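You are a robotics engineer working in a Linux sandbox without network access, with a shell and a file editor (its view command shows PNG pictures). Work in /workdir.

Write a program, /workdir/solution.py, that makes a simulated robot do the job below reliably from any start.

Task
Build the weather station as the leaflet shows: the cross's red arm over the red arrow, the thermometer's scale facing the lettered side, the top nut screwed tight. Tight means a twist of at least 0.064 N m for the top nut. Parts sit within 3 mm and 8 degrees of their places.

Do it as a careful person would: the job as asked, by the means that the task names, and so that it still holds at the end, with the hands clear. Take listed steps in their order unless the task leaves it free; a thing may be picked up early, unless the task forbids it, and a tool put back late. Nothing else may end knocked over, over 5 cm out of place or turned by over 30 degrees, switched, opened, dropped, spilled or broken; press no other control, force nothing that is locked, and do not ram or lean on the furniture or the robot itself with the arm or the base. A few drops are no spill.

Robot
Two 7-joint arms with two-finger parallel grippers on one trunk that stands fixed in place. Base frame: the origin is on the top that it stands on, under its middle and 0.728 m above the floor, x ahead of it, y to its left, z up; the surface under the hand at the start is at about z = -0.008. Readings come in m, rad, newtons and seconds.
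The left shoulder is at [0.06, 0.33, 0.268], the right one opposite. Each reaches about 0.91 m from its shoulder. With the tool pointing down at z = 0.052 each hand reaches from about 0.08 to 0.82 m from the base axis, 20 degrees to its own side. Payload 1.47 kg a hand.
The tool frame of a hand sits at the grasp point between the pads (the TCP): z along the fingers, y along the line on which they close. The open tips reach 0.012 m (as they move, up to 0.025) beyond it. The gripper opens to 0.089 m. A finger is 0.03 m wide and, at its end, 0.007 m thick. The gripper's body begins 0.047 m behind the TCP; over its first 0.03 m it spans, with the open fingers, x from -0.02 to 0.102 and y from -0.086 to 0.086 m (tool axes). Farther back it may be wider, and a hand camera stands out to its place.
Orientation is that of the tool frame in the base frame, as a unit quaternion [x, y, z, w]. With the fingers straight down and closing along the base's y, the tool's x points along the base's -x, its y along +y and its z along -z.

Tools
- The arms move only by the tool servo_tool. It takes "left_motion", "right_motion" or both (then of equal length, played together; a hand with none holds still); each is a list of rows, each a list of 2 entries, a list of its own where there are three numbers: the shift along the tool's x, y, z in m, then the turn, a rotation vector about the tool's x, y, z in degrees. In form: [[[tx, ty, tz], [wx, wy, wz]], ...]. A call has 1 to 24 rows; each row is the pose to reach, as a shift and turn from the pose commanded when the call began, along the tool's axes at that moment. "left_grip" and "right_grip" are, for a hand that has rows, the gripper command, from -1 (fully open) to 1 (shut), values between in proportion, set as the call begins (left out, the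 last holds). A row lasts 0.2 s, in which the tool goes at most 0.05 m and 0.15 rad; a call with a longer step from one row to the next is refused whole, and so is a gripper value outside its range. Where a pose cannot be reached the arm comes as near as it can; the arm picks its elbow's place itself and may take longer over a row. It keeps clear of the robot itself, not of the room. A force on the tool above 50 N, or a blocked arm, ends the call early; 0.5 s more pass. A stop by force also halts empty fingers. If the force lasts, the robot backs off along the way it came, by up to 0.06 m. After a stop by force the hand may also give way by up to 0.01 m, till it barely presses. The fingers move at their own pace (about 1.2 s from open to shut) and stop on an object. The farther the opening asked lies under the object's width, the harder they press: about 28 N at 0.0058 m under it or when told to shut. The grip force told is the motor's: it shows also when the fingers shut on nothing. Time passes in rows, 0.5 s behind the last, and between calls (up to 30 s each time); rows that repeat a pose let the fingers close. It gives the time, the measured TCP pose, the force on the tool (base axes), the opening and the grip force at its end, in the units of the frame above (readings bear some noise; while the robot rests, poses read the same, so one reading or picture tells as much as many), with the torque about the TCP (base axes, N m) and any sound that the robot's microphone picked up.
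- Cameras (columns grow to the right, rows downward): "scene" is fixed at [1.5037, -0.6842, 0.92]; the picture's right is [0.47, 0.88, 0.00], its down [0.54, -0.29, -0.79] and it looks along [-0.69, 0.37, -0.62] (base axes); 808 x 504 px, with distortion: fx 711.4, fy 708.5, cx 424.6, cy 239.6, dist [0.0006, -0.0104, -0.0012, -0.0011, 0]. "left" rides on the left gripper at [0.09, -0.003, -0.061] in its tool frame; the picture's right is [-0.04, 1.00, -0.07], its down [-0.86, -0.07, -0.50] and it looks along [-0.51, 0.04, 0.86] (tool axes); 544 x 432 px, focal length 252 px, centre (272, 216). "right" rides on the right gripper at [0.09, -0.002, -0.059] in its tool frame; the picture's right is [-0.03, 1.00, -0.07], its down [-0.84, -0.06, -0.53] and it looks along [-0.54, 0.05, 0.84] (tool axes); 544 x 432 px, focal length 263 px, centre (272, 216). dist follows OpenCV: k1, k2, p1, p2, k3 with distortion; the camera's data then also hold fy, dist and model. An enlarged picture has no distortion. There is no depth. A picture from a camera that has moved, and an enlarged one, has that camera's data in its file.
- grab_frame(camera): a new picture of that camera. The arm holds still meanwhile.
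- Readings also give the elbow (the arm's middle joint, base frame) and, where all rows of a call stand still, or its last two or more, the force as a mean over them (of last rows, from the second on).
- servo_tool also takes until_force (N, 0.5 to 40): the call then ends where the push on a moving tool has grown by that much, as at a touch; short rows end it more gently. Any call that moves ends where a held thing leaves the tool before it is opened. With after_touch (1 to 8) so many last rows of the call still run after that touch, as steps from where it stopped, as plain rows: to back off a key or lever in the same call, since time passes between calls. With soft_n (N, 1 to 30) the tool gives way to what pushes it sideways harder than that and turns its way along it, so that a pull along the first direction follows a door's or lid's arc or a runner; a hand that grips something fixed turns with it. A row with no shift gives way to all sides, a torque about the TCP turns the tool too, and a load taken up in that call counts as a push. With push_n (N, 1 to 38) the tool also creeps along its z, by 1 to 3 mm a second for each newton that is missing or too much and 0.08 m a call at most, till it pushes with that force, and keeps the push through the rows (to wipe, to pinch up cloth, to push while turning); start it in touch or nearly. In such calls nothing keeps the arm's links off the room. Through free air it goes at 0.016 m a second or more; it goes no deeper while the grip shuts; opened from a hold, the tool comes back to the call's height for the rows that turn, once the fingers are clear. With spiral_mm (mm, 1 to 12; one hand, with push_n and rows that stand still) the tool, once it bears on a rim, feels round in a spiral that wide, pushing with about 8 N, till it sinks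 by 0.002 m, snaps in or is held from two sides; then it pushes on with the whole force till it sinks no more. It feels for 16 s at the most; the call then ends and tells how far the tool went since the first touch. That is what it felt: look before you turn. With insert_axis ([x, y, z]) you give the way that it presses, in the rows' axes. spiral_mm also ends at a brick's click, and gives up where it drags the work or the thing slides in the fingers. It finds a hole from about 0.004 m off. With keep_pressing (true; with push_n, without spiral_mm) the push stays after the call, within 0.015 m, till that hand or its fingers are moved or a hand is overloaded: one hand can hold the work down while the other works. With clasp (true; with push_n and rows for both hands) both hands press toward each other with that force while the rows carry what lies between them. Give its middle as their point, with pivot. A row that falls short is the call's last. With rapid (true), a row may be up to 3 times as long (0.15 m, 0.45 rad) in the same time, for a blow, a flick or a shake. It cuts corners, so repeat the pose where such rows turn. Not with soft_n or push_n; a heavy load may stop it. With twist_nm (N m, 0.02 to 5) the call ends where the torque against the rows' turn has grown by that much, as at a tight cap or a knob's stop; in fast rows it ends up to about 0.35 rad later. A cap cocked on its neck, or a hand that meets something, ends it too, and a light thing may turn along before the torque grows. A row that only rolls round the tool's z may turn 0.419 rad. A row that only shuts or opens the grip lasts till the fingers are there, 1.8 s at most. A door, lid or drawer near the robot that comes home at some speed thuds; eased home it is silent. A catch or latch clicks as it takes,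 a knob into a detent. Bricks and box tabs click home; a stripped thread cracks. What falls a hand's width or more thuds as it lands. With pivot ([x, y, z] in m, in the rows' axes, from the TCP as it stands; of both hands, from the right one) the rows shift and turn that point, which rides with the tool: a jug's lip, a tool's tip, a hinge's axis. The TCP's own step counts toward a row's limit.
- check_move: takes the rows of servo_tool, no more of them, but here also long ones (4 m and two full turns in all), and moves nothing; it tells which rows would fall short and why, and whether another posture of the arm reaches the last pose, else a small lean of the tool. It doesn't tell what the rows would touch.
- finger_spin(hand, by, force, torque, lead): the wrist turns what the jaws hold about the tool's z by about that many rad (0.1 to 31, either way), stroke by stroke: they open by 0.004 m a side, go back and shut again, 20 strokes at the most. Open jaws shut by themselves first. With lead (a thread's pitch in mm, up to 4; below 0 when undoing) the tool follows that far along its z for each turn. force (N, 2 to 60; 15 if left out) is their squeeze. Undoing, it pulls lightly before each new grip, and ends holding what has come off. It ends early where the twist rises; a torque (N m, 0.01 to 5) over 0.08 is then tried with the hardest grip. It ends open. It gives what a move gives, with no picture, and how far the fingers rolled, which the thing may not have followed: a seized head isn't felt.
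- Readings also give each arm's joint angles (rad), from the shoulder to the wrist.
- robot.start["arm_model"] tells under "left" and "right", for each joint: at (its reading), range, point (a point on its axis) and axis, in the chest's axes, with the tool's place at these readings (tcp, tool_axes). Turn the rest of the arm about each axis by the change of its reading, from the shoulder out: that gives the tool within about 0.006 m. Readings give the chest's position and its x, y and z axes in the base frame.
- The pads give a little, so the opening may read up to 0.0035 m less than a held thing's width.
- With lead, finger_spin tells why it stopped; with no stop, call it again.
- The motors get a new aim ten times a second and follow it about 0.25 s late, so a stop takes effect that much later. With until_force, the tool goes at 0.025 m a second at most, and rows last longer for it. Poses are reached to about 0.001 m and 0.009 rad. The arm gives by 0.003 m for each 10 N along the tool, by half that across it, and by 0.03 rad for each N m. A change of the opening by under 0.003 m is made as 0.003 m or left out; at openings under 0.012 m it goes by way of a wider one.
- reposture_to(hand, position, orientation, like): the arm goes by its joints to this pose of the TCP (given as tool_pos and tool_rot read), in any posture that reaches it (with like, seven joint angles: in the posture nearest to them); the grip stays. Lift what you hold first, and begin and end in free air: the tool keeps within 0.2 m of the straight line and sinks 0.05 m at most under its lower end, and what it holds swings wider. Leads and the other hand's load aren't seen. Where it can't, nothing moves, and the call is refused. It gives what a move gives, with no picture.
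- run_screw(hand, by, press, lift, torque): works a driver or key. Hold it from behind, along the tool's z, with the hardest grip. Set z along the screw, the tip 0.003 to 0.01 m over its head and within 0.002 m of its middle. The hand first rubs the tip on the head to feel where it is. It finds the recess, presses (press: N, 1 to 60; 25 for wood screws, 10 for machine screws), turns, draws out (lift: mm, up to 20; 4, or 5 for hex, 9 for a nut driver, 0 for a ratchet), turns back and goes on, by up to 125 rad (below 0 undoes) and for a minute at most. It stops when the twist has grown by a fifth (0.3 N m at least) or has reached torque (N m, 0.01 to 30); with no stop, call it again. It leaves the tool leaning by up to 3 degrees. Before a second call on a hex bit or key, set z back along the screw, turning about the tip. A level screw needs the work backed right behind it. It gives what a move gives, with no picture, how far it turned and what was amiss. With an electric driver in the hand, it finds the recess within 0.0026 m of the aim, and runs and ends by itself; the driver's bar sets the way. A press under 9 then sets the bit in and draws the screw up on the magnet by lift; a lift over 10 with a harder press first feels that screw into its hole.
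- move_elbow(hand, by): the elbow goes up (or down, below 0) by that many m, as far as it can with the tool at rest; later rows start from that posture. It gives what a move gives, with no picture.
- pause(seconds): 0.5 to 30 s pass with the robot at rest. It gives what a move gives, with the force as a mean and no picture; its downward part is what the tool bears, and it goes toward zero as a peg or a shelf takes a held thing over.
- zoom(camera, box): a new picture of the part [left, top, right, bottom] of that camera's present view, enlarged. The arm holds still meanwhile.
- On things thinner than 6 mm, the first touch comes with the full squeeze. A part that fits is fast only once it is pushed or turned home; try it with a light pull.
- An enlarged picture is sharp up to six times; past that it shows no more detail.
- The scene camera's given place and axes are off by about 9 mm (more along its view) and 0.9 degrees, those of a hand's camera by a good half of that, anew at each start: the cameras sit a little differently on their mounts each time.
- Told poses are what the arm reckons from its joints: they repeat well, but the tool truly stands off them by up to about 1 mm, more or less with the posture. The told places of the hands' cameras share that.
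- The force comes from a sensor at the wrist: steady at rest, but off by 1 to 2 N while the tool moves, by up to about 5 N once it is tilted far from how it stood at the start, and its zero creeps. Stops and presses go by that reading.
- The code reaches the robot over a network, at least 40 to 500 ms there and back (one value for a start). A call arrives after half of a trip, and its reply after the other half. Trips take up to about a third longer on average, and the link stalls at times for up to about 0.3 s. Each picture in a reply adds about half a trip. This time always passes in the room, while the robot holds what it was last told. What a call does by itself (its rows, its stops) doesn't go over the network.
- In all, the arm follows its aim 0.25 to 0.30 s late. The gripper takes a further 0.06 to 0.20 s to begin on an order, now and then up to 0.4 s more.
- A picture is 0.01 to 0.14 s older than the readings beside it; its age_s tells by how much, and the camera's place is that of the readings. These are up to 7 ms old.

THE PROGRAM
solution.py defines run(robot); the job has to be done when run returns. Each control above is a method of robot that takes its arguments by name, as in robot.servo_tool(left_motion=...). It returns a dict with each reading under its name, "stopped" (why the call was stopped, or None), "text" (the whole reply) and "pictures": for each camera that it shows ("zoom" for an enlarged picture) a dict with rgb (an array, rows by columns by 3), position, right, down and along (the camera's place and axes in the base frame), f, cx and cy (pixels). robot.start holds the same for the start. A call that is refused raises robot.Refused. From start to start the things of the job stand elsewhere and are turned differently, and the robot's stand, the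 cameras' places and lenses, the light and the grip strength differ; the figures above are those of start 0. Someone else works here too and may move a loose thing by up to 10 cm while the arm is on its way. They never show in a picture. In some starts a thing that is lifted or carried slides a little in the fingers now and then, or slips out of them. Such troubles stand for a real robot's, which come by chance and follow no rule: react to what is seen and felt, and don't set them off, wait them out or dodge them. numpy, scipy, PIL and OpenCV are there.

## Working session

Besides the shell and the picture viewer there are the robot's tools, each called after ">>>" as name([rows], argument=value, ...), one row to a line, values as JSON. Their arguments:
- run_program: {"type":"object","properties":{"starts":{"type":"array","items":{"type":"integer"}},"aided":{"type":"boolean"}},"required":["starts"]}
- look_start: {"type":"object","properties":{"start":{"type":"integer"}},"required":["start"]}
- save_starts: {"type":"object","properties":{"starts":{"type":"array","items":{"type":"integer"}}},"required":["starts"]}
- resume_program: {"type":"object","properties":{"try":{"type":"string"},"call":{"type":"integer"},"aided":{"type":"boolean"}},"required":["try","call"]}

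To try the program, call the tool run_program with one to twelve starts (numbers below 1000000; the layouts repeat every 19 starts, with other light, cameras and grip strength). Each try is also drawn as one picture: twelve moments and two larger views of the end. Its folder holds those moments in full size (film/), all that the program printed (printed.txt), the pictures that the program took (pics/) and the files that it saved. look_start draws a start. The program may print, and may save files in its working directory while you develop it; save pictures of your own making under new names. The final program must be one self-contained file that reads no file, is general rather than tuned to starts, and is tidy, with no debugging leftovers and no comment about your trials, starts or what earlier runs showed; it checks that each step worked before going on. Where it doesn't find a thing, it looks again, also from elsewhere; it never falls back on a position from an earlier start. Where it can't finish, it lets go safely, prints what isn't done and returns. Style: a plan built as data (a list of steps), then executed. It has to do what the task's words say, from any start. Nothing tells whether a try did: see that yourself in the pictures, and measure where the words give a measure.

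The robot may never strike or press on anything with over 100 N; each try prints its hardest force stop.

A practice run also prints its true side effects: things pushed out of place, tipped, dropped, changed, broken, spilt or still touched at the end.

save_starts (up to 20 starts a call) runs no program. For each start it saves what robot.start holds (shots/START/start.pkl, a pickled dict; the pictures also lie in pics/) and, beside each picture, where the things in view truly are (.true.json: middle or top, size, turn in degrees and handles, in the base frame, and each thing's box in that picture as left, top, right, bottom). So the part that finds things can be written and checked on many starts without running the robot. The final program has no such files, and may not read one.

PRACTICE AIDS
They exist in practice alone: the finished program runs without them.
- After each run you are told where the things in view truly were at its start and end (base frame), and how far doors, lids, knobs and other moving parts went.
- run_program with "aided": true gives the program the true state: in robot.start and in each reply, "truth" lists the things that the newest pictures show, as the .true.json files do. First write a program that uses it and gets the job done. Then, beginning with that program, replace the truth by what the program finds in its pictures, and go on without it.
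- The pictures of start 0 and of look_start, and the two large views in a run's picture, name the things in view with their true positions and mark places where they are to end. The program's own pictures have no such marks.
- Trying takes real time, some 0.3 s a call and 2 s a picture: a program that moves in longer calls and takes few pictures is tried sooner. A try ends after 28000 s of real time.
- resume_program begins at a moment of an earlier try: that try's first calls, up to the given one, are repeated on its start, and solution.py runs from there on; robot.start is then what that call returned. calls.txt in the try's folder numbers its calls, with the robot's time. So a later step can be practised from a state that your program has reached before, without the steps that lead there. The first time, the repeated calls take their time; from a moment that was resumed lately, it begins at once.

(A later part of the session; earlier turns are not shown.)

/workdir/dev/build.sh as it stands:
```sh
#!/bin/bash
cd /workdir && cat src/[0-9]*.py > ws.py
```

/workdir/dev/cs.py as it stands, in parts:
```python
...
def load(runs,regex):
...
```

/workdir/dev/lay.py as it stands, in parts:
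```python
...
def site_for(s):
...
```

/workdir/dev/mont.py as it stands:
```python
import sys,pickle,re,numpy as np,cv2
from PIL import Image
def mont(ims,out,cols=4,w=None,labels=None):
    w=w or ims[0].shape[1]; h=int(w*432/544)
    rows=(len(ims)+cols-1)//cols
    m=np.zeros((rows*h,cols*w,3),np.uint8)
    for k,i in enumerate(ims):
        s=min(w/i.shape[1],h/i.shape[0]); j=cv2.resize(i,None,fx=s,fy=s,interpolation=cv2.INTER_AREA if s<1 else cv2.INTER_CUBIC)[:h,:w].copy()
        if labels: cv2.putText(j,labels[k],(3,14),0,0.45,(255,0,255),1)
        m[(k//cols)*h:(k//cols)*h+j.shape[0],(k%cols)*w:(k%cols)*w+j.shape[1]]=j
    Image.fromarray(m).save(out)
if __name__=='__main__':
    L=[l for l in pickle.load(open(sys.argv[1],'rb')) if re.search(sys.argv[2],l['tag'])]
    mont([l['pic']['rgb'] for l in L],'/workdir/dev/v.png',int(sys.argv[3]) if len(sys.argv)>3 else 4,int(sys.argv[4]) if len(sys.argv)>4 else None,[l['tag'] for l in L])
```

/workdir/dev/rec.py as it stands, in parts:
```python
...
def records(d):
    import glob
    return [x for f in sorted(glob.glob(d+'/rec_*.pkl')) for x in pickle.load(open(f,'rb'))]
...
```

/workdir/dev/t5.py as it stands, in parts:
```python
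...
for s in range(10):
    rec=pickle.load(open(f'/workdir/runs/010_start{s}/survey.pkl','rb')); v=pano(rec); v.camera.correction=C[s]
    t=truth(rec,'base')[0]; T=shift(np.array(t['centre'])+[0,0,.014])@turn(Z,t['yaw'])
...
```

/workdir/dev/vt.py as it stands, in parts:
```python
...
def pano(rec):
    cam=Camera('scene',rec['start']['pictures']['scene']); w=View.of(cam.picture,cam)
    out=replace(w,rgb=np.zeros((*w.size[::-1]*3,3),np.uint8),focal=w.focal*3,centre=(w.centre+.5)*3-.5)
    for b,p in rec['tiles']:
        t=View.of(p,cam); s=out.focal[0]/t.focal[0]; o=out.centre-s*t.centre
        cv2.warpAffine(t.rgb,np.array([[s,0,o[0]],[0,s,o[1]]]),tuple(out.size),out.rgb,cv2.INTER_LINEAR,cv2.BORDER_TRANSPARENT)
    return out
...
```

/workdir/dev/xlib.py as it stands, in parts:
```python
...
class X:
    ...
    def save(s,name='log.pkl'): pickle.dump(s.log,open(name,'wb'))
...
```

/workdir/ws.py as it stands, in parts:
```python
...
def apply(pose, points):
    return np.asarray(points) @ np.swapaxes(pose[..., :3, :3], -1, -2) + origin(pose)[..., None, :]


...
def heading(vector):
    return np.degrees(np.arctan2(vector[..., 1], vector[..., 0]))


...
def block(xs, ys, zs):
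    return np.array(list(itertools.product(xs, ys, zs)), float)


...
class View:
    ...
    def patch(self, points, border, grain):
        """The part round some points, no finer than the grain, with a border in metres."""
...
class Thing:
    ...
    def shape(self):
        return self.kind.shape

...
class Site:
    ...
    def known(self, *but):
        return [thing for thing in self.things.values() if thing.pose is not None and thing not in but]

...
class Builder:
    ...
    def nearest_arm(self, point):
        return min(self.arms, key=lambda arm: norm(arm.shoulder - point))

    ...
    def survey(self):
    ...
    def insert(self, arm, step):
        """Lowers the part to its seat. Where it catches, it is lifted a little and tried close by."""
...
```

```bash
cd /workdir && cat src/80_builder.py dev/rec.py; cat dev/lg.sh dev/ed.py dev/lay.py
```

```text
# ---------------------------------------------------------------------------
# The builder: carries out the plan, and checks each step.
# ---------------------------------------------------------------------------

ATTEMPTS = 8
PLACE_TOLERANCE, TURN_TOLERANCE = 3 * MM, 7
PECKS = [0.42 * MM * np.sqrt(i) * np.array([np.cos(2.4 * i), np.sin(2.4 * i)]) for i in range(20)]


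class Builder:
    def __init__(self, robot):
        self.link = Link(robot)
        self.arms = [Arm(self.link, side) for side in ("left", "right")]
        self.site = Site(self.arms)
        self.eyes = Eyes(self.link, self.site)
        self.things = self.site.things

    # Moving about.

    def travel(self, arm, goal):
        arm.follow(self.site.route(arm, goal))

    def park(self, arm):
        if norm(origin(arm.tool) - origin(arm.rest)) > 0.02:
            self.travel(arm, arm.rest)

    def employ(self, arm):
        """Gives the site to this arm, whose camera is calibrated on the base the first time."""
        for other in self.arms:
            if other is not arm:
                self.park(other)
        if arm.board is None:
            views = []
            for tool in self.site.varied_lookouts(arm, origin(self.site.base), 4):
                self.travel(arm, tool)
                views.append(self.eyes.look(arm.camera, self.things["base"].corners, 0.03))
            base = self.eyes.calibrate(views, BASE, (0.005, 0.5), (0.02, 2))
            arm.board = base @ inv(self.site.base) @ self.things["board"].pose
        scene = self.eyes.outlook(self.eyes.scene)
        scene.camera.correction = inv(scene.told) @ self.site.rebase(arm.board) @ scene.eye

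    def nearest_arm(self, point):
        return min(self.arms, key=lambda arm: norm(arm.shoulder - point))

    # Finding things.

    def note(self, thing, pose):
        thing.pose = pose
        name = f"{thing.name} holder"
        if thing.kind.holder and name not in self.things:
            self.things[name] = Thing(name, Kind(thing.kind.holder), pose, fitted=True)

    def survey(self):
        for arm in self.arms:
            arm.glide(shift(Z * max(0.34 - origin(arm.tool)[2], 0)) @ arm.tool)
        for arm in self.arms:
            arm.follow(arm.swing(arm.rest, 0, 1))
        view = self.eyes.panorama(self.eyes.scene, 3)
        found = self.site.search(self.things["base"], view, np.array([0.45, 0, 0]), 0.7)
        if not found:
            raise Trouble("the base is not in sight")
        self.things["base"].pose = self.things["board"].pose = levelled(found[0][1])
        self.site.rebase(self.eyes.calibrate([view], BASE + BOARD, (0.009, 0.9), (0.02, 2)))
        centre = origin(self.site.base) - BASE_HEIGHT * Z
        for thing in list(self.things.values()):
            if thing.pose is None and not thing.shape.clear:
                found = self.site.search(thing, view, centre, 0.65)
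                if found and found[0][0] > SURE:
                    self.note(thing, found[0][1])
        for thing in list(self.things.values()):
            if thing.pose is None:
                self.find(thing, centre, [view])

    def sweep(self, near):
        """New views of the site: from the scene camera with the arms away, then from the hands."""
        for arm in self.arms:
            self.park(arm)
        yield self.eyes.panorama(self.eyes.scene, 3)
        spots = apply(self.site.base, block((-0.3, 0, 0.3), (-0.08, 0.14), [-BASE_HEIGHT]))
        for spot in [near, *sorted(spots, key=lambda spot: norm(spot - near))]:
            arm = self.nearest_arm(spot)
            self.employ(arm)
            for tool in self.site.varied_lookouts(arm, spot, 2):
                self.travel(arm, tool)
                yield self.eyes.panorama(arm.camera, 2)

    def find(self, thing, near, views=()):
        """Seeks a thing in the given views and then in new ones, until a close look bears it out."""
        thing.pose = None
        centre = origin(self.site.base) - BASE_HEIGHT * Z
        for view in itertools.chain(views, self.sweep(near)):
            for _, pose in self.site.search(thing, view, centre, 0.65)[:3]:
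                relative = inv(view.eye) @ pose
                arm = self.nearest_arm(origin(pose))
                self.employ(arm)
                score, pose = self.visit(arm, thing, view.eye @ relative)
                if score > SEEN:
                    return self.note(thing, pose)
        raise Trouble(f"the {thing.name} is nowhere to be seen")

    def visit(self, arm, thing, guess):
        """Takes a close look at a thing with a hand's camera. Gives (agreement, pose)."""
        self.travel(arm, self.site.best_lookout(arm, replace(thing, pose=guess)))
        view = self.eyes.look(arm.camera, apply(guess, thing.shape.corners), 0.03)
        return self.eyes.track(thing, guess, [view], 0.02)

    def find_scale(self, thermometer):
        """Turns the belief about the thermometer so that its scale is on its -y."""
        side = self.eyes.scale_side(thermometer, self.eyes.look(self.eyes.scene, thermometer.corners, 0.02))
        if not side:
            arm = self.nearest_arm(thermometer.middle)
            self.employ(arm)
            for tool in self.site.varied_lookouts(arm, thermometer.middle, 4):
                self.travel(arm, tool)
                if side := self.eyes.scale_side(thermometer, self.eyes.look(arm.camera, thermometer.corners, 0.02)):
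                    break
            else:
                raise Trouble("the thermometer's scale is not to be made out")
        thermometer.pose = thermometer.pose @ turn(Z, 90 - 90 * side)

    # Taking things up and setting them down.

    def sight(self, arm, thing, views, span):
        """Adds a close view of a loose thing to the views and corrects its pose; seeks it if it has gone."""
        views.append(self.eyes.look(arm.camera, thing.corners, span + 0.005))
        score, pose = self.eyes.track(thing, thing.pose, views, span)
        if score < SEEN:
            self.find(thing, thing.middle, [self.eyes.panorama(arm.camera, 1)])
            raise Trouble(f"the {thing.name} was not where it had been")
        thing.pose = pose

    def pick(self, thing, goals, goal_costs, rise, upright_grasp=False):
        """Takes a thing up in a way that serves one of the goals. Gives the arm, or None if there is no way."""
        plan = self.site.plan_transfer(thing, goals, goal_costs, rise, upright_grasp)
        if plan is None:
            return None
        arm, grasp, opening = plan
        self.employ(arm)
        arm.set_opening(opening)
        self.travel(arm, thing.pose @ grasp @ shift(-STANDOFF * Z))
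        views = []
        for span, back in ((0.02, 0.035), (0.004, 0.012)):
            self.sight(arm, thing, views, span)
            if not np.isfinite(self.site.pick_effort(arm, thing, grasp[None], opening)[0]):
                raise Trouble(f"the {thing.name} has to be taken another way")
            arm.approach(thing.pose @ grasp @ shift(-max(back, (thing.kind.depth + 12) * MM) * Z))
        thing.poor_grasps.append(arm.tool)
        arm.approach(thing.pose @ grasp)
        arm.set_opening((thing.kind.width - thing.kind.squeeze) * MM)
        if not arm.grips(thing.kind.width * MM):
            arm.set_opening(opening)
            raise Trouble(f"the jaws did not close on the {thing.name}")
        thing.poor_grasps.pop()
        arm.load, arm.held = thing, inv(grasp)
        arm.glide(shift(self.site.way_out(thing) * Z) @ arm.tool, 0.008)
        return arm

    def release(self, arm, rise):
        """Lets go of the load and draws the hand up."""
        thing, arm.load = arm.load, None
        thing.pose = arm.tool @ arm.held
        arm.set_opening((thing.kind.width + 12) * MM)
        arm.glide(shift(rise * Z) @ arm.tool, 0.012)

    def set_down(self, arm, goals, goal_costs):
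        thing, grasp = arm.load, inv(arm.held)
        tool = goals[np.argmin(goal_costs + self.site.put_effort(arm, thing, grasp, goals, 0.05))] @ grasp
        self.travel(arm, shift(0.05 * Z) @ tool)
        arm.feel(shift(-5 * MM * Z) @ tool, 3)
        self.release(arm, 0.05)

    def fetch(self, step):
        """Gets the step's part into a hand that can fit it, by way of other places if need be."""
        thing = self.things[step.part]
        if thing.name == "thermometer":
            self.find_scale(thing)
        for _ in range(3):
            seats, lifts, costs = self.site.ways_in(step)
            if arm := self.pick(thing, shift(np.outer(lifts, Z)) @ seats, costs, step.way + HOVER, step.screwed):
                return arm
            places = self.site.free_places(thing, origin(self.site.base))
            if not (arm := self.pick(thing, *places, 0.05)):
                break
            self.set_down(arm, *places)
        raise Trouble(f"no arm can bring the {thing.name} to its place")

    # Fitting things.

    def choose_way_in(self, arm, step):
        """The seat, and the height above it to let go at, that suit the present grasp best."""
        seats, lifts, costs = self.site.ways_in(step)
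        goals = shift(np.outer(lifts, Z)) @ seats
        costs = costs + self.site.put_effort(arm, arm.load, inv(arm.held), goals, step.way + HOVER)
        costs += 0.004 * abs(arm.to_polar(goals @ inv(arm.held))[:, 3] - arm.to_polar(arm.tool)[3])
        if not np.isfinite(costs.min()):
            self.set_down(arm, arm.load.pose[None], 0)
            raise Trouble(f"the {step.part} has to be taken anew")
        return seats[costs.argmin()], lifts[costs.argmin()]

    def aim(self, arm, step):
        """Holds the part beside its socket and measures both. Gives its seat and where to let go."""
        thing, socket = arm.load, self.things[step.onto]
        seat, lift = self.choose_way_in(arm, step)
        self.travel(arm, shift((step.way + HOVER) * Z) @ seat @ inv(arm.held) @ shift(0.02 * Y))
        mouth = apply_one(seat, step.way * Z)
        views = [self.eyes.look(arm.camera, apply(arm.tool @ arm.held, thing.shape.corners), 0.012),
                 self.eyes.look(arm.camera, np.array([mouth, origin(seat), origin(arm.tool @ arm.held)]), 0.03)]
        score, held = self.eyes.track_load(arm, views)
        slide = norm(apply(held, thing.shape.corners) - apply(arm.held, thing.shape.corners), axis=1).max()
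        arm.held = held
        if slide > 6 * MM:
            raise Trouble(f"the {thing.name} has moved in the fingers")
        source, thing.pose = thing.pose, arm.tool @ arm.held
        move = self.eyes.track_socket(socket, views[1:]) @ inv(socket.pose)
        thing.pose = source
        return move @ seat @ turn(Z, -heading(move[:3, 0])), lift

    def insert(self, arm, step):
        """Lowers the part to its seat. Where it catches, it is lifted a little and tried close by."""
        seat, lift = self.aim(arm, step)
        axis, end = seat[:3, 2], step.way if step.screwed else lift

        def height():
            return origin(inv(seat) @ arm.tool @ arm.held)[2]

        for above in (HOVER - 0.005, 0.01):
            arm.glide(shift((step.way + above) * axis) @ seat @ inv(arm.held), 0.01)
        ledge = step.way
        for aside in PECKS:
            arm.trim(apply_one(seat, (*aside, ledge + 2.5 * MM)) - origin(arm.tool @ arm.held) + origin(arm.tool))
            arm.feel(shift((end - height() - 4 * MM * (lift == 0)) * axis) @ arm.tool, 3.5)
            ledge = height()
            if ledge < end + 3 * MM:
                break
            arm.servo([shift(2.5 * MM * axis) @ arm.tool])
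        else:
            raise Trouble(f"the {step.part} did not go home")
        if step.screwed:
            self.screw_tight(arm)
        self.release(arm, step.way + HOVER - height())
        return seat

    def screw_tight(self, arm):
        for _ in range(6):
            reply = self.link.call("finger_spin", hand=arm.side, by=25, torque=NUT_TORQUE, lead=THREAD_PITCH)
            if "torque asked for" in (reply["stopped"] or ""):
                return
        raise Trouble("the nut did not come tight")

    def check(self, arm, step, seat):
        """Looks whether the part sits where it should."""
        thing = self.things[step.part]
        view = self.eyes.look(arm.camera, apply(seat, thing.shape.corners), 0.02)
        score, thing.pose = self.eyes.track_seated(thing, seat, view, self.things[step.onto].pose if step.onto != "base" else seat)
        off = inv(seat) @ thing.pose
        turned = abs(heading(off[:3, 0])) if len(step.turns) == 1 else 0
        if score < SEEN or abs(origin(off)[2]) > PLACE_TOLERANCE or max(lean(off), turned) > TURN_TOLERANCE:
            raise Trouble(f"the {thing.name} does not sit in its place")
        thing.fitted = True

    def carry_out(self, step):
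        arm = next((arm for arm in self.arms if arm.load), None) or self.fetch(step)
        self.check(arm, step, self.insert(arm, step))

    def recover(self):
        """Draws the hands clear after a trouble, and notes what they have lost."""
        for arm in self.arms:
            lost = arm.load if arm.load and not arm.grips(arm.load.kind.width * MM) else None
            if origin(arm.tool)[2] < 0.22:
                arm.glide(shift(Z * min(0.1, 0.24 - origin(arm.tool)[2])) @ arm.tool, 0.01)
            if lost:
                arm.load = None
                self.find(lost, origin(arm.tool) * (1, 1, 0))

    def persist(self, task, *arguments):
        for attempt in range(ATTEMPTS):
            try:
                if attempt:
                    self.recover()
                task(*arguments)
                return True
            except Trouble as trouble:
                print(f"Trouble: {trouble}")
        return False

    def build(self):
        if self.persist(self.survey):
            for step in PLAN:
                if not self.persist(self.carry_out, step):
                    break
                print(f"The {step.part} is in its place.")
            for arm in self.arms:
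                self.park(arm)


def run(robot):
    Builder(robot).build()
"""dev wrapper: logs and records a run of ws.py"""
import sys,io,os,time,pickle,traceback,contextlib,importlib.util,shutil,copy
import numpy as np, cv2
from numpy.linalg import inv,norm
TN={'mast':'mast','cross':'direction cross','vane':'wind vane','rotor':'wind cup rotor','tube':'rain tube','funnel':'rain funnel','thermometer':'thermometer','nut':'top nut','lower spacer':'spacer','upper spacer':'spacer','leaflet':'leaflet','base':'weather station base'}
def load_ws(path):
    spec=importlib.util.spec_from_file_location('ws',path); m=importlib.util.module_from_spec(spec); sys.modules['ws']=m; spec.loader.exec_module(m); return m
def pack(r):
    r=dict(r); r['pictures']={k:{**p,'rgb':cv2.imencode('.png',p['rgb'],[cv2.IMWRITE_PNG_COMPRESSION,1])[1]} for k,p in r.get('pictures',{}).items()}; return r
def unpack(r):
    r=dict(r); r['pictures']={k:{**p,'rgb':cv2.imdecode(p['rgb'],1)} for k,p in r.get('pictures',{}).items()}; return r
class Tap:
    def __init__(s,robot):
        s.robot=robot; s.start=robot.start; s.Refused=robot.Refused; s.n=0
        s.buf=[('start',{},pack(robot.start))]; s.k=0
    def flush(s):
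        pickle.dump(s.buf,open(f'rec_{s.k:03d}.pkl','wb')); s.k+=1; s.buf=[]
    def __getattr__(s,name):
        def f(**kw):
            s.n+=1
            try: r=getattr(s.robot,name)(**kw)
            except s.Refused as e:
                s.buf.append((name,kw,str(e))); raise
            s.buf.append((name,kw,pack(r)))
            if len(s.buf)>=80: s.flush()
            return r
        return f
class End(BaseException): pass
def records(d):
    import glob
    return [x for f in sorted(glob.glob(d+'/rec_*.pkl')) for x in pickle.load(open(f,'rb'))]
class Replay:
    class Refused(Exception): pass
    def __init__(s,d,stop=None):
        s.R=records(d); s.start=unpack(s.R[0][2]); s.n=0; s.stop=stop or len(s.R)-1
    def __getattr__(s,name):
        def f(**kw):
            if s.n>=s.stop: raise End()
            s.n+=1; nm,k,r=s.R[s.n]
            if nm!=name: print('DIVERGED',s.n,nm,name); raise End()
            if isinstance(r,str): raise s.Refused(r)
            return unpack(r)
        return f
def instrument(ws,robot,cases=None):
    S=dict(b=None,t0=time.process_time(),truth={})
    def P(*a):
        if S.get('offs'): print('      touches',*S.pop('offs'))
        print(f'[{robot.n:4d} t{S["b"].link.readings["time"]:.0f} c{time.process_time()-S["t0"]:.0f}]',*a,flush=True)
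    def mm(v): return '('+' '.join(f'{x*1e3:.1f}' for x in v)+')'
    def dg(T): return '('+' '.join(f'{x:.1f}' for x in np.degrees(ws.rotvec_of(T)))+')'
    def err(thing,pose):
        c=ws.apply_one(pose,thing.shape.middle); T=[t for t in S['b'].link.readings.get('truth',[]) if t['name']==TN.get(thing.name)]
        if not T: return ''
        t=min(T,key=lambda t:norm(c-t['centre'])); tc=np.array(t['centre'])
        if thing.name=='rotor': tc=tc-.013*ws.turn(ws.Z,t['yaw'])[:3,0]; c=ws.apply_one(pose,(0,0,.014))
        return f'ERR{mm(c-tc)} yaw{ws.wrap(ws.heading(pose[:3,0])-t["yaw"],thing.kind.period or .01):.0f} tilt{ws.lean(pose):.0f}/{t["tilt"]}'
    def hook(cls,name,after,before=None):
        if not hasattr(cls,name): return
        o=getattr(cls,name)
        def f(self,*a,**k):
            if before: before(self,*a,**k)
            r=o(self,*a,**k)
            if after: after(r,self,*a,**k)
            return r
        setattr(cls,name,f)
    def call(r,self,control,**k):
        if (r.get('stopped') and not(S.get('seat') is not None and any(a.load for a in S['b'].arms) and 'as much as was asked' in r['stopped'])) or control=='finger_spin' or 'sound' in r.get('text',''):
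            h='left' if 'left_motion' in k or k.get('hand')=='left' else 'right'
            P('  ',control,{a:b for a,b in k.items() if a in('until_force','push_n')},(r['stopped'] or '').split(';')[0].split('): ')[-1].replace('the force on the tool changed by as much as was asked','touch')[:70],r.get(h+'_tool_pos'),r.get(h+'_ft_force'),[l[-70:] for l in r['text'].split('\n') if 'since the first' in l or 'rolled' in l or 'sound' in l or 'heard' in l])
    hook(ws.Link,'call',call)
    hook(ws.Builder,'__init__',lambda r,self,*a:S.update(b=self))
    hook(ws.Site,'search',lambda r,self,th,v,*a,**k:P('search',th.name,v.camera.name,[f'{s:.2f} {mm(ws.origin(p))} l{ws.lean(p):.0f}' for s,p in r[:3]]))
    hook(ws.Eyes,'calibrate',lambda r,self,v,*a:P('calib',v[0].camera.name,mm(ws.origin(v[0].camera.correction)),dg(v[0].camera.correction),v[0].camera.grey,mm(ws.origin(r)),err(self.site.things['base'],r)))
    hook(ws.Eyes,'track',lambda r,self,th,g,v,*a,**k:P('track',th.name,f'{r[0]:.2f}',mm(ws.origin(r[1])-ws.origin(g)),dg(r[1]@inv(g)),err(th,r[1])))
    hook(ws.Eyes,'track_load',lambda r,self,arm,*a:P('load',arm.load.name,f'{r[0]:.2f}',mm(ws.origin(r[1])-ws.origin(arm.held)),dg(r[1]@inv(arm.held)),err(arm.load,arm.tool@r[1]),'w',arm.opening,self.link.readings[arm.side+'_gripper_force']))
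    hook(ws.Eyes,'track_socket',lambda r,self,th,*a:P('socket',th.name,mm(ws.origin(r)-ws.origin(th.pose)),dg(r@inv(th.pose)),err(th,r)))
    hook(ws.Eyes,'track_seated',lambda r,self,th,seat,*a:P('seated',th.name,f'{r[0]:.2f}',mm(ws.origin(r[1])-ws.origin(seat)),dg(r[1]@inv(seat)),err(th,r[1])))
    hook(ws.Eyes,'scale_side',lambda r,self,*a:P('scale',r))
    hook(ws.Site,'plan_transfer',lambda r,self,th,*a,**k:P('plan',th.name,r and (r[0].side,r[0].to_polar(th.pose@r[1]).round(2).tolist(),round(r[2],3))))
    hook(ws.Builder,'aim',lambda r,self,arm,step:S.update(seat=r[0],way=step.way),lambda *a:S.update(seat=None))
    def sv(r,arm,poses,*a,**k):
        if arm.load and S.get('seat') is not None:
            o=inv(S['seat'])@arm.tool@arm.held; d=ws.origin(o); dt=ws.turn(ws.Z,-ws.heading((inv(S['seat'])@arm.tool)[:3,0]))[:3,:3]@d
            if d[2]-S['way']<.02 and norm(d[:2])<.01 and (r or S.get('all')): S.setdefault('offs',[]).append(mm([*dt[:2],d[2]-S['way']])+('' if r else 'f' if k else 't'))
    hook(ws.Arm,'servo',sv)
    def snap(self,step):
        P('=== step',step.part)
        if isinstance(robot,Tap):
            st=dict(things={n:dict(t.__dict__,kind=None) for n,t in self.things.items()},cams={c.name:(c.correction,c.grey) for c in [self.eyes.scene]+[a.camera for a in self.arms]},
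              arms={a.side:(a.base,a.load and a.load.name,a.held) for a in self.arms},readings={k:v for k,v in self.link.readings.items() if k!='pictures'},start=pack(S['start']))
            pickle.dump(st,open(f'state_{robot.n+S.get("n0",0):04d}.pkl','wb'))
    hook(ws.Builder,'carry_out',None,snap)
    S['P']=P; S['hook']=hook
    return S
def restore(ws,S,robot,path):
    st=pickle.load(open(path,'rb')); now=robot.start; robot.start=S['start']=unpack(st['start']); S['n0']=int(path[-8:-4])
    b=ws.Builder(robot); b.link.readings.update(st['readings'])
    for n,d in st['things'].items():
        if n not in b.things: b.note(b.things[n[:-7]],d['pose'])
    for n,d in st['things'].items(): b.things[n].__dict__.update({k:v for k,v in d.items() if k!='kind'})
    for c in [b.eyes.scene]+[a.camera for a in b.arms]: c.correction,c.grey=st['cams'][c.name]
    for a in b.arms: a.base,l,a.held=st['arms'][a.side]; a.load=l and b.things[l]
    b.survey=lambda:None
    ws.PLAN[:]=[s for s in ws.PLAN if not b.things[s.part].fitted]
    return b
def run(robot,state=None,patch=None):
    shutil.copy('/workdir/ws.py','ws_used.py'); ws=load_ws('ws_used.py'); tap=Tap(robot)
    with open('out.txt','w') as f, contextlib.redirect_stdout(f):
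        S=instrument(ws,tap); S['start']=robot.start
        if patch: patch(ws,S)
        try:
            if state: restore(ws,S,tap,state).build()
            else: ws.run(tap)
        except End: pass
        except Exception: traceback.print_exc(file=f)
        finally: tap.flush()
    L=open('out.txt').read().split('\n')
    print(sum('in its place.' in l for l in L),'placed;',sum('Trouble' in l for l in L),'troubles;',L[-2][:150])
#!/bin/bash
# lg.sh RUN [from-regex] [n]
sed -e "s/servo_tool //; s/ [a-z0-9 (]*hand): the force on the tool changed by as much as was asked/ touch/" /workdir/runs/$1/out.txt | awk -v p="${2:-.}" '$0~p{f=1} f' | head -${3:-200} | cut -c1-330
def sub(path,a,b):
    path='/workdir/src/'+[f for f in __import__('os').listdir('/workdir/src') if path in f][0] if '/' not in path else path
    s=open(path).read(); assert s.count(a)==1,(path,a,s.count(a)); open(path,'w').write(s.replace(a,b))
def between(path,a,b,new):
    path='/workdir/src/'+[f for f in __import__('os').listdir('/workdir/src') if path in f][0]
    s=open(path).read(); assert s.count(a)==1,(a,s.count(a)); i=s.index(a); j=s.index(b,i+1) if b else len(s); open(path,'w').write(s[:i]+new+s[j:])
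"""true layouts 0..18 as Sites (offline planning tests)"""
import re,ast
from vt import *
class R: pass
def layouts():
    out=[];
    for l in open('/workdir/dev/all.txt'):
        if l[0]!=' ': out.append([]); continue
        m=re.match(r'\s+(.*?) (\[.*?\]) (\[.*?\]) (\S+) (\S+)',l)
        if m and 'shirt' not in l: out[-1].append((m[1],np.array(eval(m[2])),np.array(eval(m[3])),float(m[4]),float(m[5])))
    return out[:19]
LAY=layouts()
def site_for(s):
    r=R(); r.start=pickle.load(open(f'/workdir/shots/{s}/start.pkl','rb')); b=Builder(r); T=b.things
    for n,c,size,yaw,tilt in LAY[s]:
        k=next((k for k,v in TN.items() if v==n and T[k].pose is None),None)
        if not k: continue
        P=shift(c)@turn(Z,yaw)@turn(X,tilt if tilt>30 else 0)@shift(-np.array([.013,0,.014]) if k=='rotor' else -T[k].shape.middle*(0,0,1))
        b.note(T[k],P)
    T['board'].pose=T['base'].pose
    for k in('mast holder','thermometer holder'): T[k].pose=shift(origin(T[k].pose)-origin(T['base'].pose))@T['base'].pose
    return b
```

```bash
cd /workdir && sed -i 's/a\.base,a\.load/a.board,a.load/; s/a\.base,l,a\.held/a.board,l,a.held/' dev/rec.py && grep -n "a\.b" dev/rec.py && bash dev/build.sh && cd dev && cat > /tmp/t.py <<'E'
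import sys; sys.path.insert(0,'/workdir/dev')
import rec,numpy as np
R=rec.records('/workdir/runs/013_start3')
for i,(n,k,r) in enumerate(R):
    if isinstance(r,str): print(i,n,r); continue
    L=[t for t in r.get('truth',[]) if t['name']=='leaflet']
    print(i,n,k.get('camera',''),L and (L[0]['centre'],L[0]['yaw']),r['right_joint angles'],r['right_tool_pos'],r['left_joint angles'][0])
E
python3 /tmp/t.py; cat /workdir/solution.py
```

```text
90:              arms={a.side:(a.board,a.load and a.load.name,a.held) for a in self.arms},readings={k:v for k,v in self.link.readings.items() if k!='pictures'},start=pack(S['start']))
102:    for a in b.arms: a.board,l,a.held=st['arms'][a.side]; a.load=l and b.things[l]
0 start  ([0.197, -0.021, 0.13], 88.0) [1.025, -0.428, -0.365, 2.108, -0.15, 1.435, -2.431] [0.367, -0.1365, 0.3383] 1.134
1 servo_tool  ([0.197, -0.021, 0.13], 88.0) [1.025, -0.428, -0.365, 2.108, -0.15, 1.435, -2.431] [0.367, -0.1365, 0.3383] 1.134
2 servo_tool  ([0.197, -0.021, 0.13], 88.0) [1.025, -0.428, -0.365, 2.101, -0.148, 1.44, -2.431] [0.367, -0.1368, 0.3408] 1.134
3 servo_tool  ([0.197, -0.021, 0.13], 88.0) [1.025, -0.428, -0.365, 2.101, -0.148, 1.44, -2.431] [0.367, -0.1368, 0.3407] 0.67
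4 servo_tool  ([0.197, -0.021, 0.13], 88.0) [1.023, -0.428, -0.365, 2.101, -0.148, 1.44, -2.431] [0.367, -0.1368, 0.3407] 0.213
5 servo_tool  ([0.197, -0.021, 0.13], 88.0) [0.588, -0.532, -0.222, 2.079, -0.11, 1.583, -1.124] [0.3684, -0.2444, 0.3811] 0.213
6 servo_tool  [] [0.173, -0.609, -0.103, 2.023, -0.061, 1.726, 0.08] [0.3395, -0.3302, 0.4203] 0.213
import sys; sys.path.insert(0,'/workdir/dev')
import rec
def run(robot): rec.run(robot)Traceback (most recent call last):
  File "/tmp/t.py", line 7, in <module>
    print(i,n,k.get('camera',''),L and (L[0]['centre'],L[0]['yaw']),r['right_joint angles'],r['right_tool_pos'],r['left_joint angles'][0])
                                                                    ~^^^^^^^^^^^^^^^^^^^^^^
KeyError: 'right_joint angles'
```

```bash
cd /workdir/dev && sed -i "s/r\['right_joint angles'\],r\['right_tool_pos'\],r\['left_joint angles'\]\[0\]/r.get('right_joint angles'),r.get('right_tool_pos'),r.get('left_joint angles',[0])[0]/" /tmp/t.py && python3 /tmp/t.py | tail -n +7
```

```text
6 servo_tool  [] [0.173, -0.609, -0.103, 2.023, -0.061, 1.726, 0.08] [0.3395, -0.3302, 0.4203] 0.213
7 zoom scene [] None None 0
8 zoom scene [] None None 0
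9 zoom scene [] None None 0
10 zoom scene [] None None 0
11 zoom scene [] None None 0
12 zoom scene [] None None 0
13 zoom scene [] None None 0
14 zoom scene [] None None 0
15 zoom scene [] None None 0
16 servo_tool  ([0.197, -0.021, 0.13], 88.0) [0.225, 0.264, 0.091, 1.768, 0.34, 1.208, 1.223] [0.5382, -0.1019, 0.2141] 0.213
17 zoom right ([0.197, -0.021, 0.13], 88.0) None None 0
18 servo_tool  ([0.197, -0.021, 0.13], 88.0) [0.358, 0.288, 0.291, 1.676, -0.093, 1.192, 0.148] [0.5135, -0.0133, 0.2328] 0.213
19 zoom right ([0.197, -0.021, 0.13], 88.0) None None 0
20 servo_tool  ([0.197, -0.021, 0.13], 88.0) [0.084, 0.735, 0.541, 1.103, -0.005, 1.649, -1.587] [0.5606, -0.0378, 0.2233] 0.213
21 zoom right ([0.197, -0.021, 0.13], 88.0) None None 0
22 servo_tool  ([0.197, -0.021, 0.13], 88.0) [0.073, -0.253, 0.777, 2.395, -0.286, 0.709, -2.562] [0.392, -0.024, 0.2078] 0.213
23 zoom right ([0.197, -0.021, 0.13], 88.0) None None 0
24 servo_tool  ([0.197, -0.021, 0.13], 88.0) [-0.157, -0.586, 0.305, 2.642, -0.049, 1.216, -2.513] [0.3228, -0.3265, 0.1921] 0.213
25 zoom right ([0.197, -0.021, 0.13], 88.0) None None 0
26 servo_tool  ([0.203, -0.023, 0.13], 90.0) [-0.499, -0.74, 0.421, 2.375, 0.157, 1.506, -1.506] [0.3311, -0.3279, 0.3067] 0.213
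27 servo_tool  [] [-0.904, -0.759, 0.487, 2.011, 0.342, 1.81, -0.452] [0.3394, -0.3305, 0.4198] 0.213
28 servo_tool  ([0.208, -0.024, 0.13], 91.0) [-0.904, -0.759, 0.487, 2.011, 0.342, 1.81, -0.452] [0.3394, -0.3305, 0.4197] 0.604
29 servo_tool  ([0.208, -0.024, 0.13], 91.0) [-0.904, -0.759, 0.487, 2.011, 0.342, 1.81, -0.452] [0.3394, -0.3306, 0.4197] 0.803
30 zoom left ([0.208, -0.024, 0.13], 91.0) None None 0
31 servo_tool  ([0.208, -0.024, 0.13], 91.0) [-0.904, -0.759, 0.487, 2.011, 0.342, 1.81, -0.452] [0.3394, -0.3305, 0.4197] 0.695
32 zoom left ([0.208, -0.024, 0.13], 91.0) None None 0
33 servo_tool  ([0.208, -0.024, 0.13], 91.0) [-0.904, -0.759, 0.487, 2.011, 0.342, 1.81, -0.452] [0.3394, -0.3305, 0.4197] 0.956
34 zoom left ([0.208, -0.024, 0.13], 91.0) None None 0
35 servo_tool  ([0.208, -0.024, 0.13], 91.0) [-0.904, -0.759, 0.487, 2.011, 0.34, 1.81, -0.452] [0.3394, -0.3305, 0.4197] 0.935
36 zoom left ([0.208, -0.024, 0.13], 91.0) None None 0
37 servo_tool  ([0.208, -0.024, 0.13], 91.0) [-0.904, -0.759, 0.487, 2.011, 0.34, 1.81, -0.452] [0.3394, -0.3305, 0.4197] 0.923
38 zoom left ([0.208, -0.024, 0.13], 91.0) None None 0
```

```bash
cd /workdir/dev && cat vt.py && cat > /tmp/t.py <<'E'
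import sys; sys.path.insert(0,'/workdir/dev')
from lay import *
for s in range(19):
    b=site_for(s); L=b.things['leaflet']
    pts=apply(L.pose,L.shape.cloud); top=pts[pts[:,2]>0.22]
    o=[]
    for a in b.arms:
        d=top-a.shoulder; i=norm(d[:,:2],axis=1).argmin()
        mine=[t for t in b.site.known() if t.name not in('leaflet','board') and b.nearest_arm(t.middle) is a]
        bs=[heading(t.middle-a.shoulder) for t in mine] or [0]
        o.append(f'{a.side} d={norm(d[i,:2]):.3f} brg={heading(d[i]):.0f} z={top[i,2]:.3f} things {min(bs):.0f}..{max(bs):.0f}')
    print(s,' | '.join(o))
E
python3 /tmp/t.py
```

```text
import sys,pickle,time; sys.path.insert(0,'/workdir'); sys.path.insert(0,'/workdir/dev')
from ws import *
from PIL import Image
from mont import mont
def pano(rec):
    cam=Camera('scene',rec['start']['pictures']['scene']); w=View.of(cam.picture,cam)
    out=replace(w,rgb=np.zeros((*w.size[::-1]*3,3),np.uint8),focal=w.focal*3,centre=(w.centre+.5)*3-.5)
    for b,p in rec['tiles']:
        t=View.of(p,cam); s=out.focal[0]/t.focal[0]; o=out.centre-s*t.centre
        cv2.warpAffine(t.rgb,np.array([[s,0,o[0]],[0,s,o[1]]]),tuple(out.size),out.rgb,cv2.INTER_LINEAR,cv2.BORDER_TRANSPARENT)
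    return out
def truth(rec,name):
    return [t for t in rec['start']['truth'] if name in t['name']]
def draw(shape,pose,view,bodies=(),size=300,border=.01):
    p=view.patch(apply(pose,shape.corners),border,1e-5); s=size/max(p.size)
    im=cv2.resize(p.rgb.astype(np.uint8),None,fx=s,fy=s,interpolation=cv2.INTER_CUBIC)
    for u in outline(shape,pose,p,bodies)[1]:
        u=(u+.5)*s-.5; cv2.circle(im,(int(u[0]*16),int(u[1]*16)),10,(255,0,255),-1,cv2.LINE_AA,4)
    return im
SH={'mast':MAST,'direction cross':CROSS,'spacer':SPACER,'wind vane':VANE,'wind cup rotor':ROTOR,'rain tube':TUBE,'rain funnel':FUNNEL,'thermometer':THERMOMETER,'top nut':NUT}
def tpose(t):
    c=np.array(t['centre']); R=turn(Z,t['yaw']); c[2]=t['foot_top_z'][0]
    if 'rotor' in t['name']: c-=.013*R[:3,0]
    return shift(c)@R
def grey_of(v,T):
    i,_=visible_skin(BOARD,T,v,[(BASE,T)]); i=i[BOARD.normal[i,2]>.9]
    u=np.round(v.project(apply(T,BOARD.skin[i]))).astype(int); return np.median(v.rgb[u[:,1],u[:,0]],0)
TN={'mast':'mast','cross':'direction cross','vane':'wind vane','rotor':'wind cup rotor','tube':'rain tube','funnel':'rain funnel','thermometer':'thermometer','nut':'top nut','lower spacer':'spacer','upper spacer':'spacer','leaflet':'leaflet','base':'weather station base'}
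0 left d=0.244 brg=-33 z=0.255 things -29..-21 | right d=0.548 brg=68 z=0.224 things 6..68
1 left d=0.421 brg=-72 z=0.256 things -32..-28 | right d=0.106 brg=-6 z=0.256 things -50..39
2 left d=0.221 brg=-39 z=0.257 things -32..-2 | right d=0.129 brg=76 z=0.226 things -25..25
3 left d=0.164 brg=-58 z=0.260 things -29..9 | right d=0.124 brg=55 z=0.260 things -11..35
4 left d=0.488 brg=-89 z=0.226 things -81..-26 | right d=0.110 brg=43 z=0.257 things 1..54
5 left d=0.106 brg=-7 z=0.253 things -37..3 | right d=0.250 brg=80 z=0.253 things 4..27
6 left d=0.147 brg=-30 z=0.260 things -21..9 | right d=0.180 brg=83 z=0.229 things -10..36
7 left d=0.173 brg=-48 z=0.261 things -36..10 | right d=0.139 brg=55 z=0.261 things -4..24
8 left d=0.189 brg=-31 z=0.262 things -34..9 | right d=0.189 brg=51 z=0.262 things -7..35
9 left d=0.465 brg=-73 z=0.253 things -28..-26 | right d=0.132 brg=-2 z=0.253 things -42..46
10 left d=0.545 brg=-76 z=0.223 things -43..-23 | right d=0.144 brg=17 z=0.254 things -33..26
11 left d=0.151 brg=-26 z=0.253 things -35..15 | right d=0.401 brg=81 z=0.222 things 8..50
12 left d=0.448 brg=-72 z=0.253 things -35..-35 | right d=0.120 brg=-8 z=0.253 things -46..28
13 left d=0.145 brg=-76 z=0.261 things -23..10 | right d=0.176 brg=39 z=0.261 things -3..35
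14 left d=0.539 brg=-76 z=0.255 things -44..-25 | right d=0.149 brg=8 z=0.255 things -35..28
15 left d=0.153 brg=-15 z=0.259 things -38..21 | right d=0.284 brg=77 z=0.228 things -4..30
16 left d=0.212 brg=-67 z=0.253 things -22..4 | right d=0.114 brg=24 z=0.253 things -3..36
17 left d=0.389 brg=-76 z=0.253 things 0..0 | right d=0.104 brg=1 z=0.253 things -42..35
18 left d=0.132 brg=-48 z=0.255 things -25..13 | right d=0.185 brg=50 z=0.255 things -8..33
```

```bash
cd /workdir/dev && cat mont.py && cat > /tmp/t.py <<'E'
import sys; sys.path.insert(0,'/workdir/dev')
from lay import *
ims=[]
for s in (1,3,5,4):
    r=pickle.load(open(f'/workdir/runs/010_start{s}/survey.pkl','rb'))
    v=pano(r); b=site_for(s)
    for a in b.arms:
        p=v.patch(a.shoulder+block((-.1,.1),(-.1,.1),(-.1,.15)),.02,1e-5)
        im=cv2.resize(p.rgb.astype(np.uint8),(400,400)); ims.append(im)
        print(s,a.side,r['right'][a.side+'_joint angles'] if a.side+'_joint angles' in r['right'] else list(r.keys()))
Image.fromarray(np.vstack([np.hstack(ims[:4]),np.hstack(ims[4:])])).save('v.png')
E
python3 /tmp/t.py
```

```text
import sys,pickle,re,numpy as np,cv2
from PIL import Image
def mont(ims,out,cols=4,w=None,labels=None):
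    w=w or ims[0].shape[1]; h=int(w*432/544)
    rows=(len(ims)+cols-1)//cols
    m=np.zeros((rows*h,cols*w,3),np.uint8)
    for k,i in enumerate(ims):
        s=min(w/i.shape[1],h/i.shape[0]); j=cv2.resize(i,None,fx=s,fy=s,interpolation=cv2.INTER_AREA if s<1 else cv2.INTER_CUBIC)[:h,:w].copy()
        if labels: cv2.putText(j,labels[k],(3,14),0,0.45,(255,0,255),1)
        m[(k//cols)*h:(k//cols)*h+j.shape[0],(k%cols)*w:(k%cols)*w+j.shape[1]]=j
    Image.fromarray(m).save(out)
if __name__=='__main__':
    L=[l for l in pickle.load(open(sys.argv[1],'rb')) if re.search(sys.argv[2],l['tag'])]
    mont([l['pic']['rgb'] for l in L],'/workdir/dev/v.png',int(sys.argv[3]) if len(sys.argv)>3 else 4,int(sys.argv[4]) if len(sys.argv)>4 else None,[l['tag'] for l in L])
1 left ['start', 'tiles', 'scene', 'left', 'right']
1 right ['start', 'tiles', 'scene', 'left', 'right']
3 left ['start', 'tiles', 'scene', 'left', 'right']
3 right ['start', 'tiles', 'scene', 'left', 'right']
5 left ['start', 'tiles', 'scene', 'left', 'right']
5 right ['start', 'tiles', 'scene', 'left', 'right']
4 left ['start', 'tiles', 'scene', 'left', 'right']
4 right ['start', 'tiles', 'scene', 'left', 'right']
```

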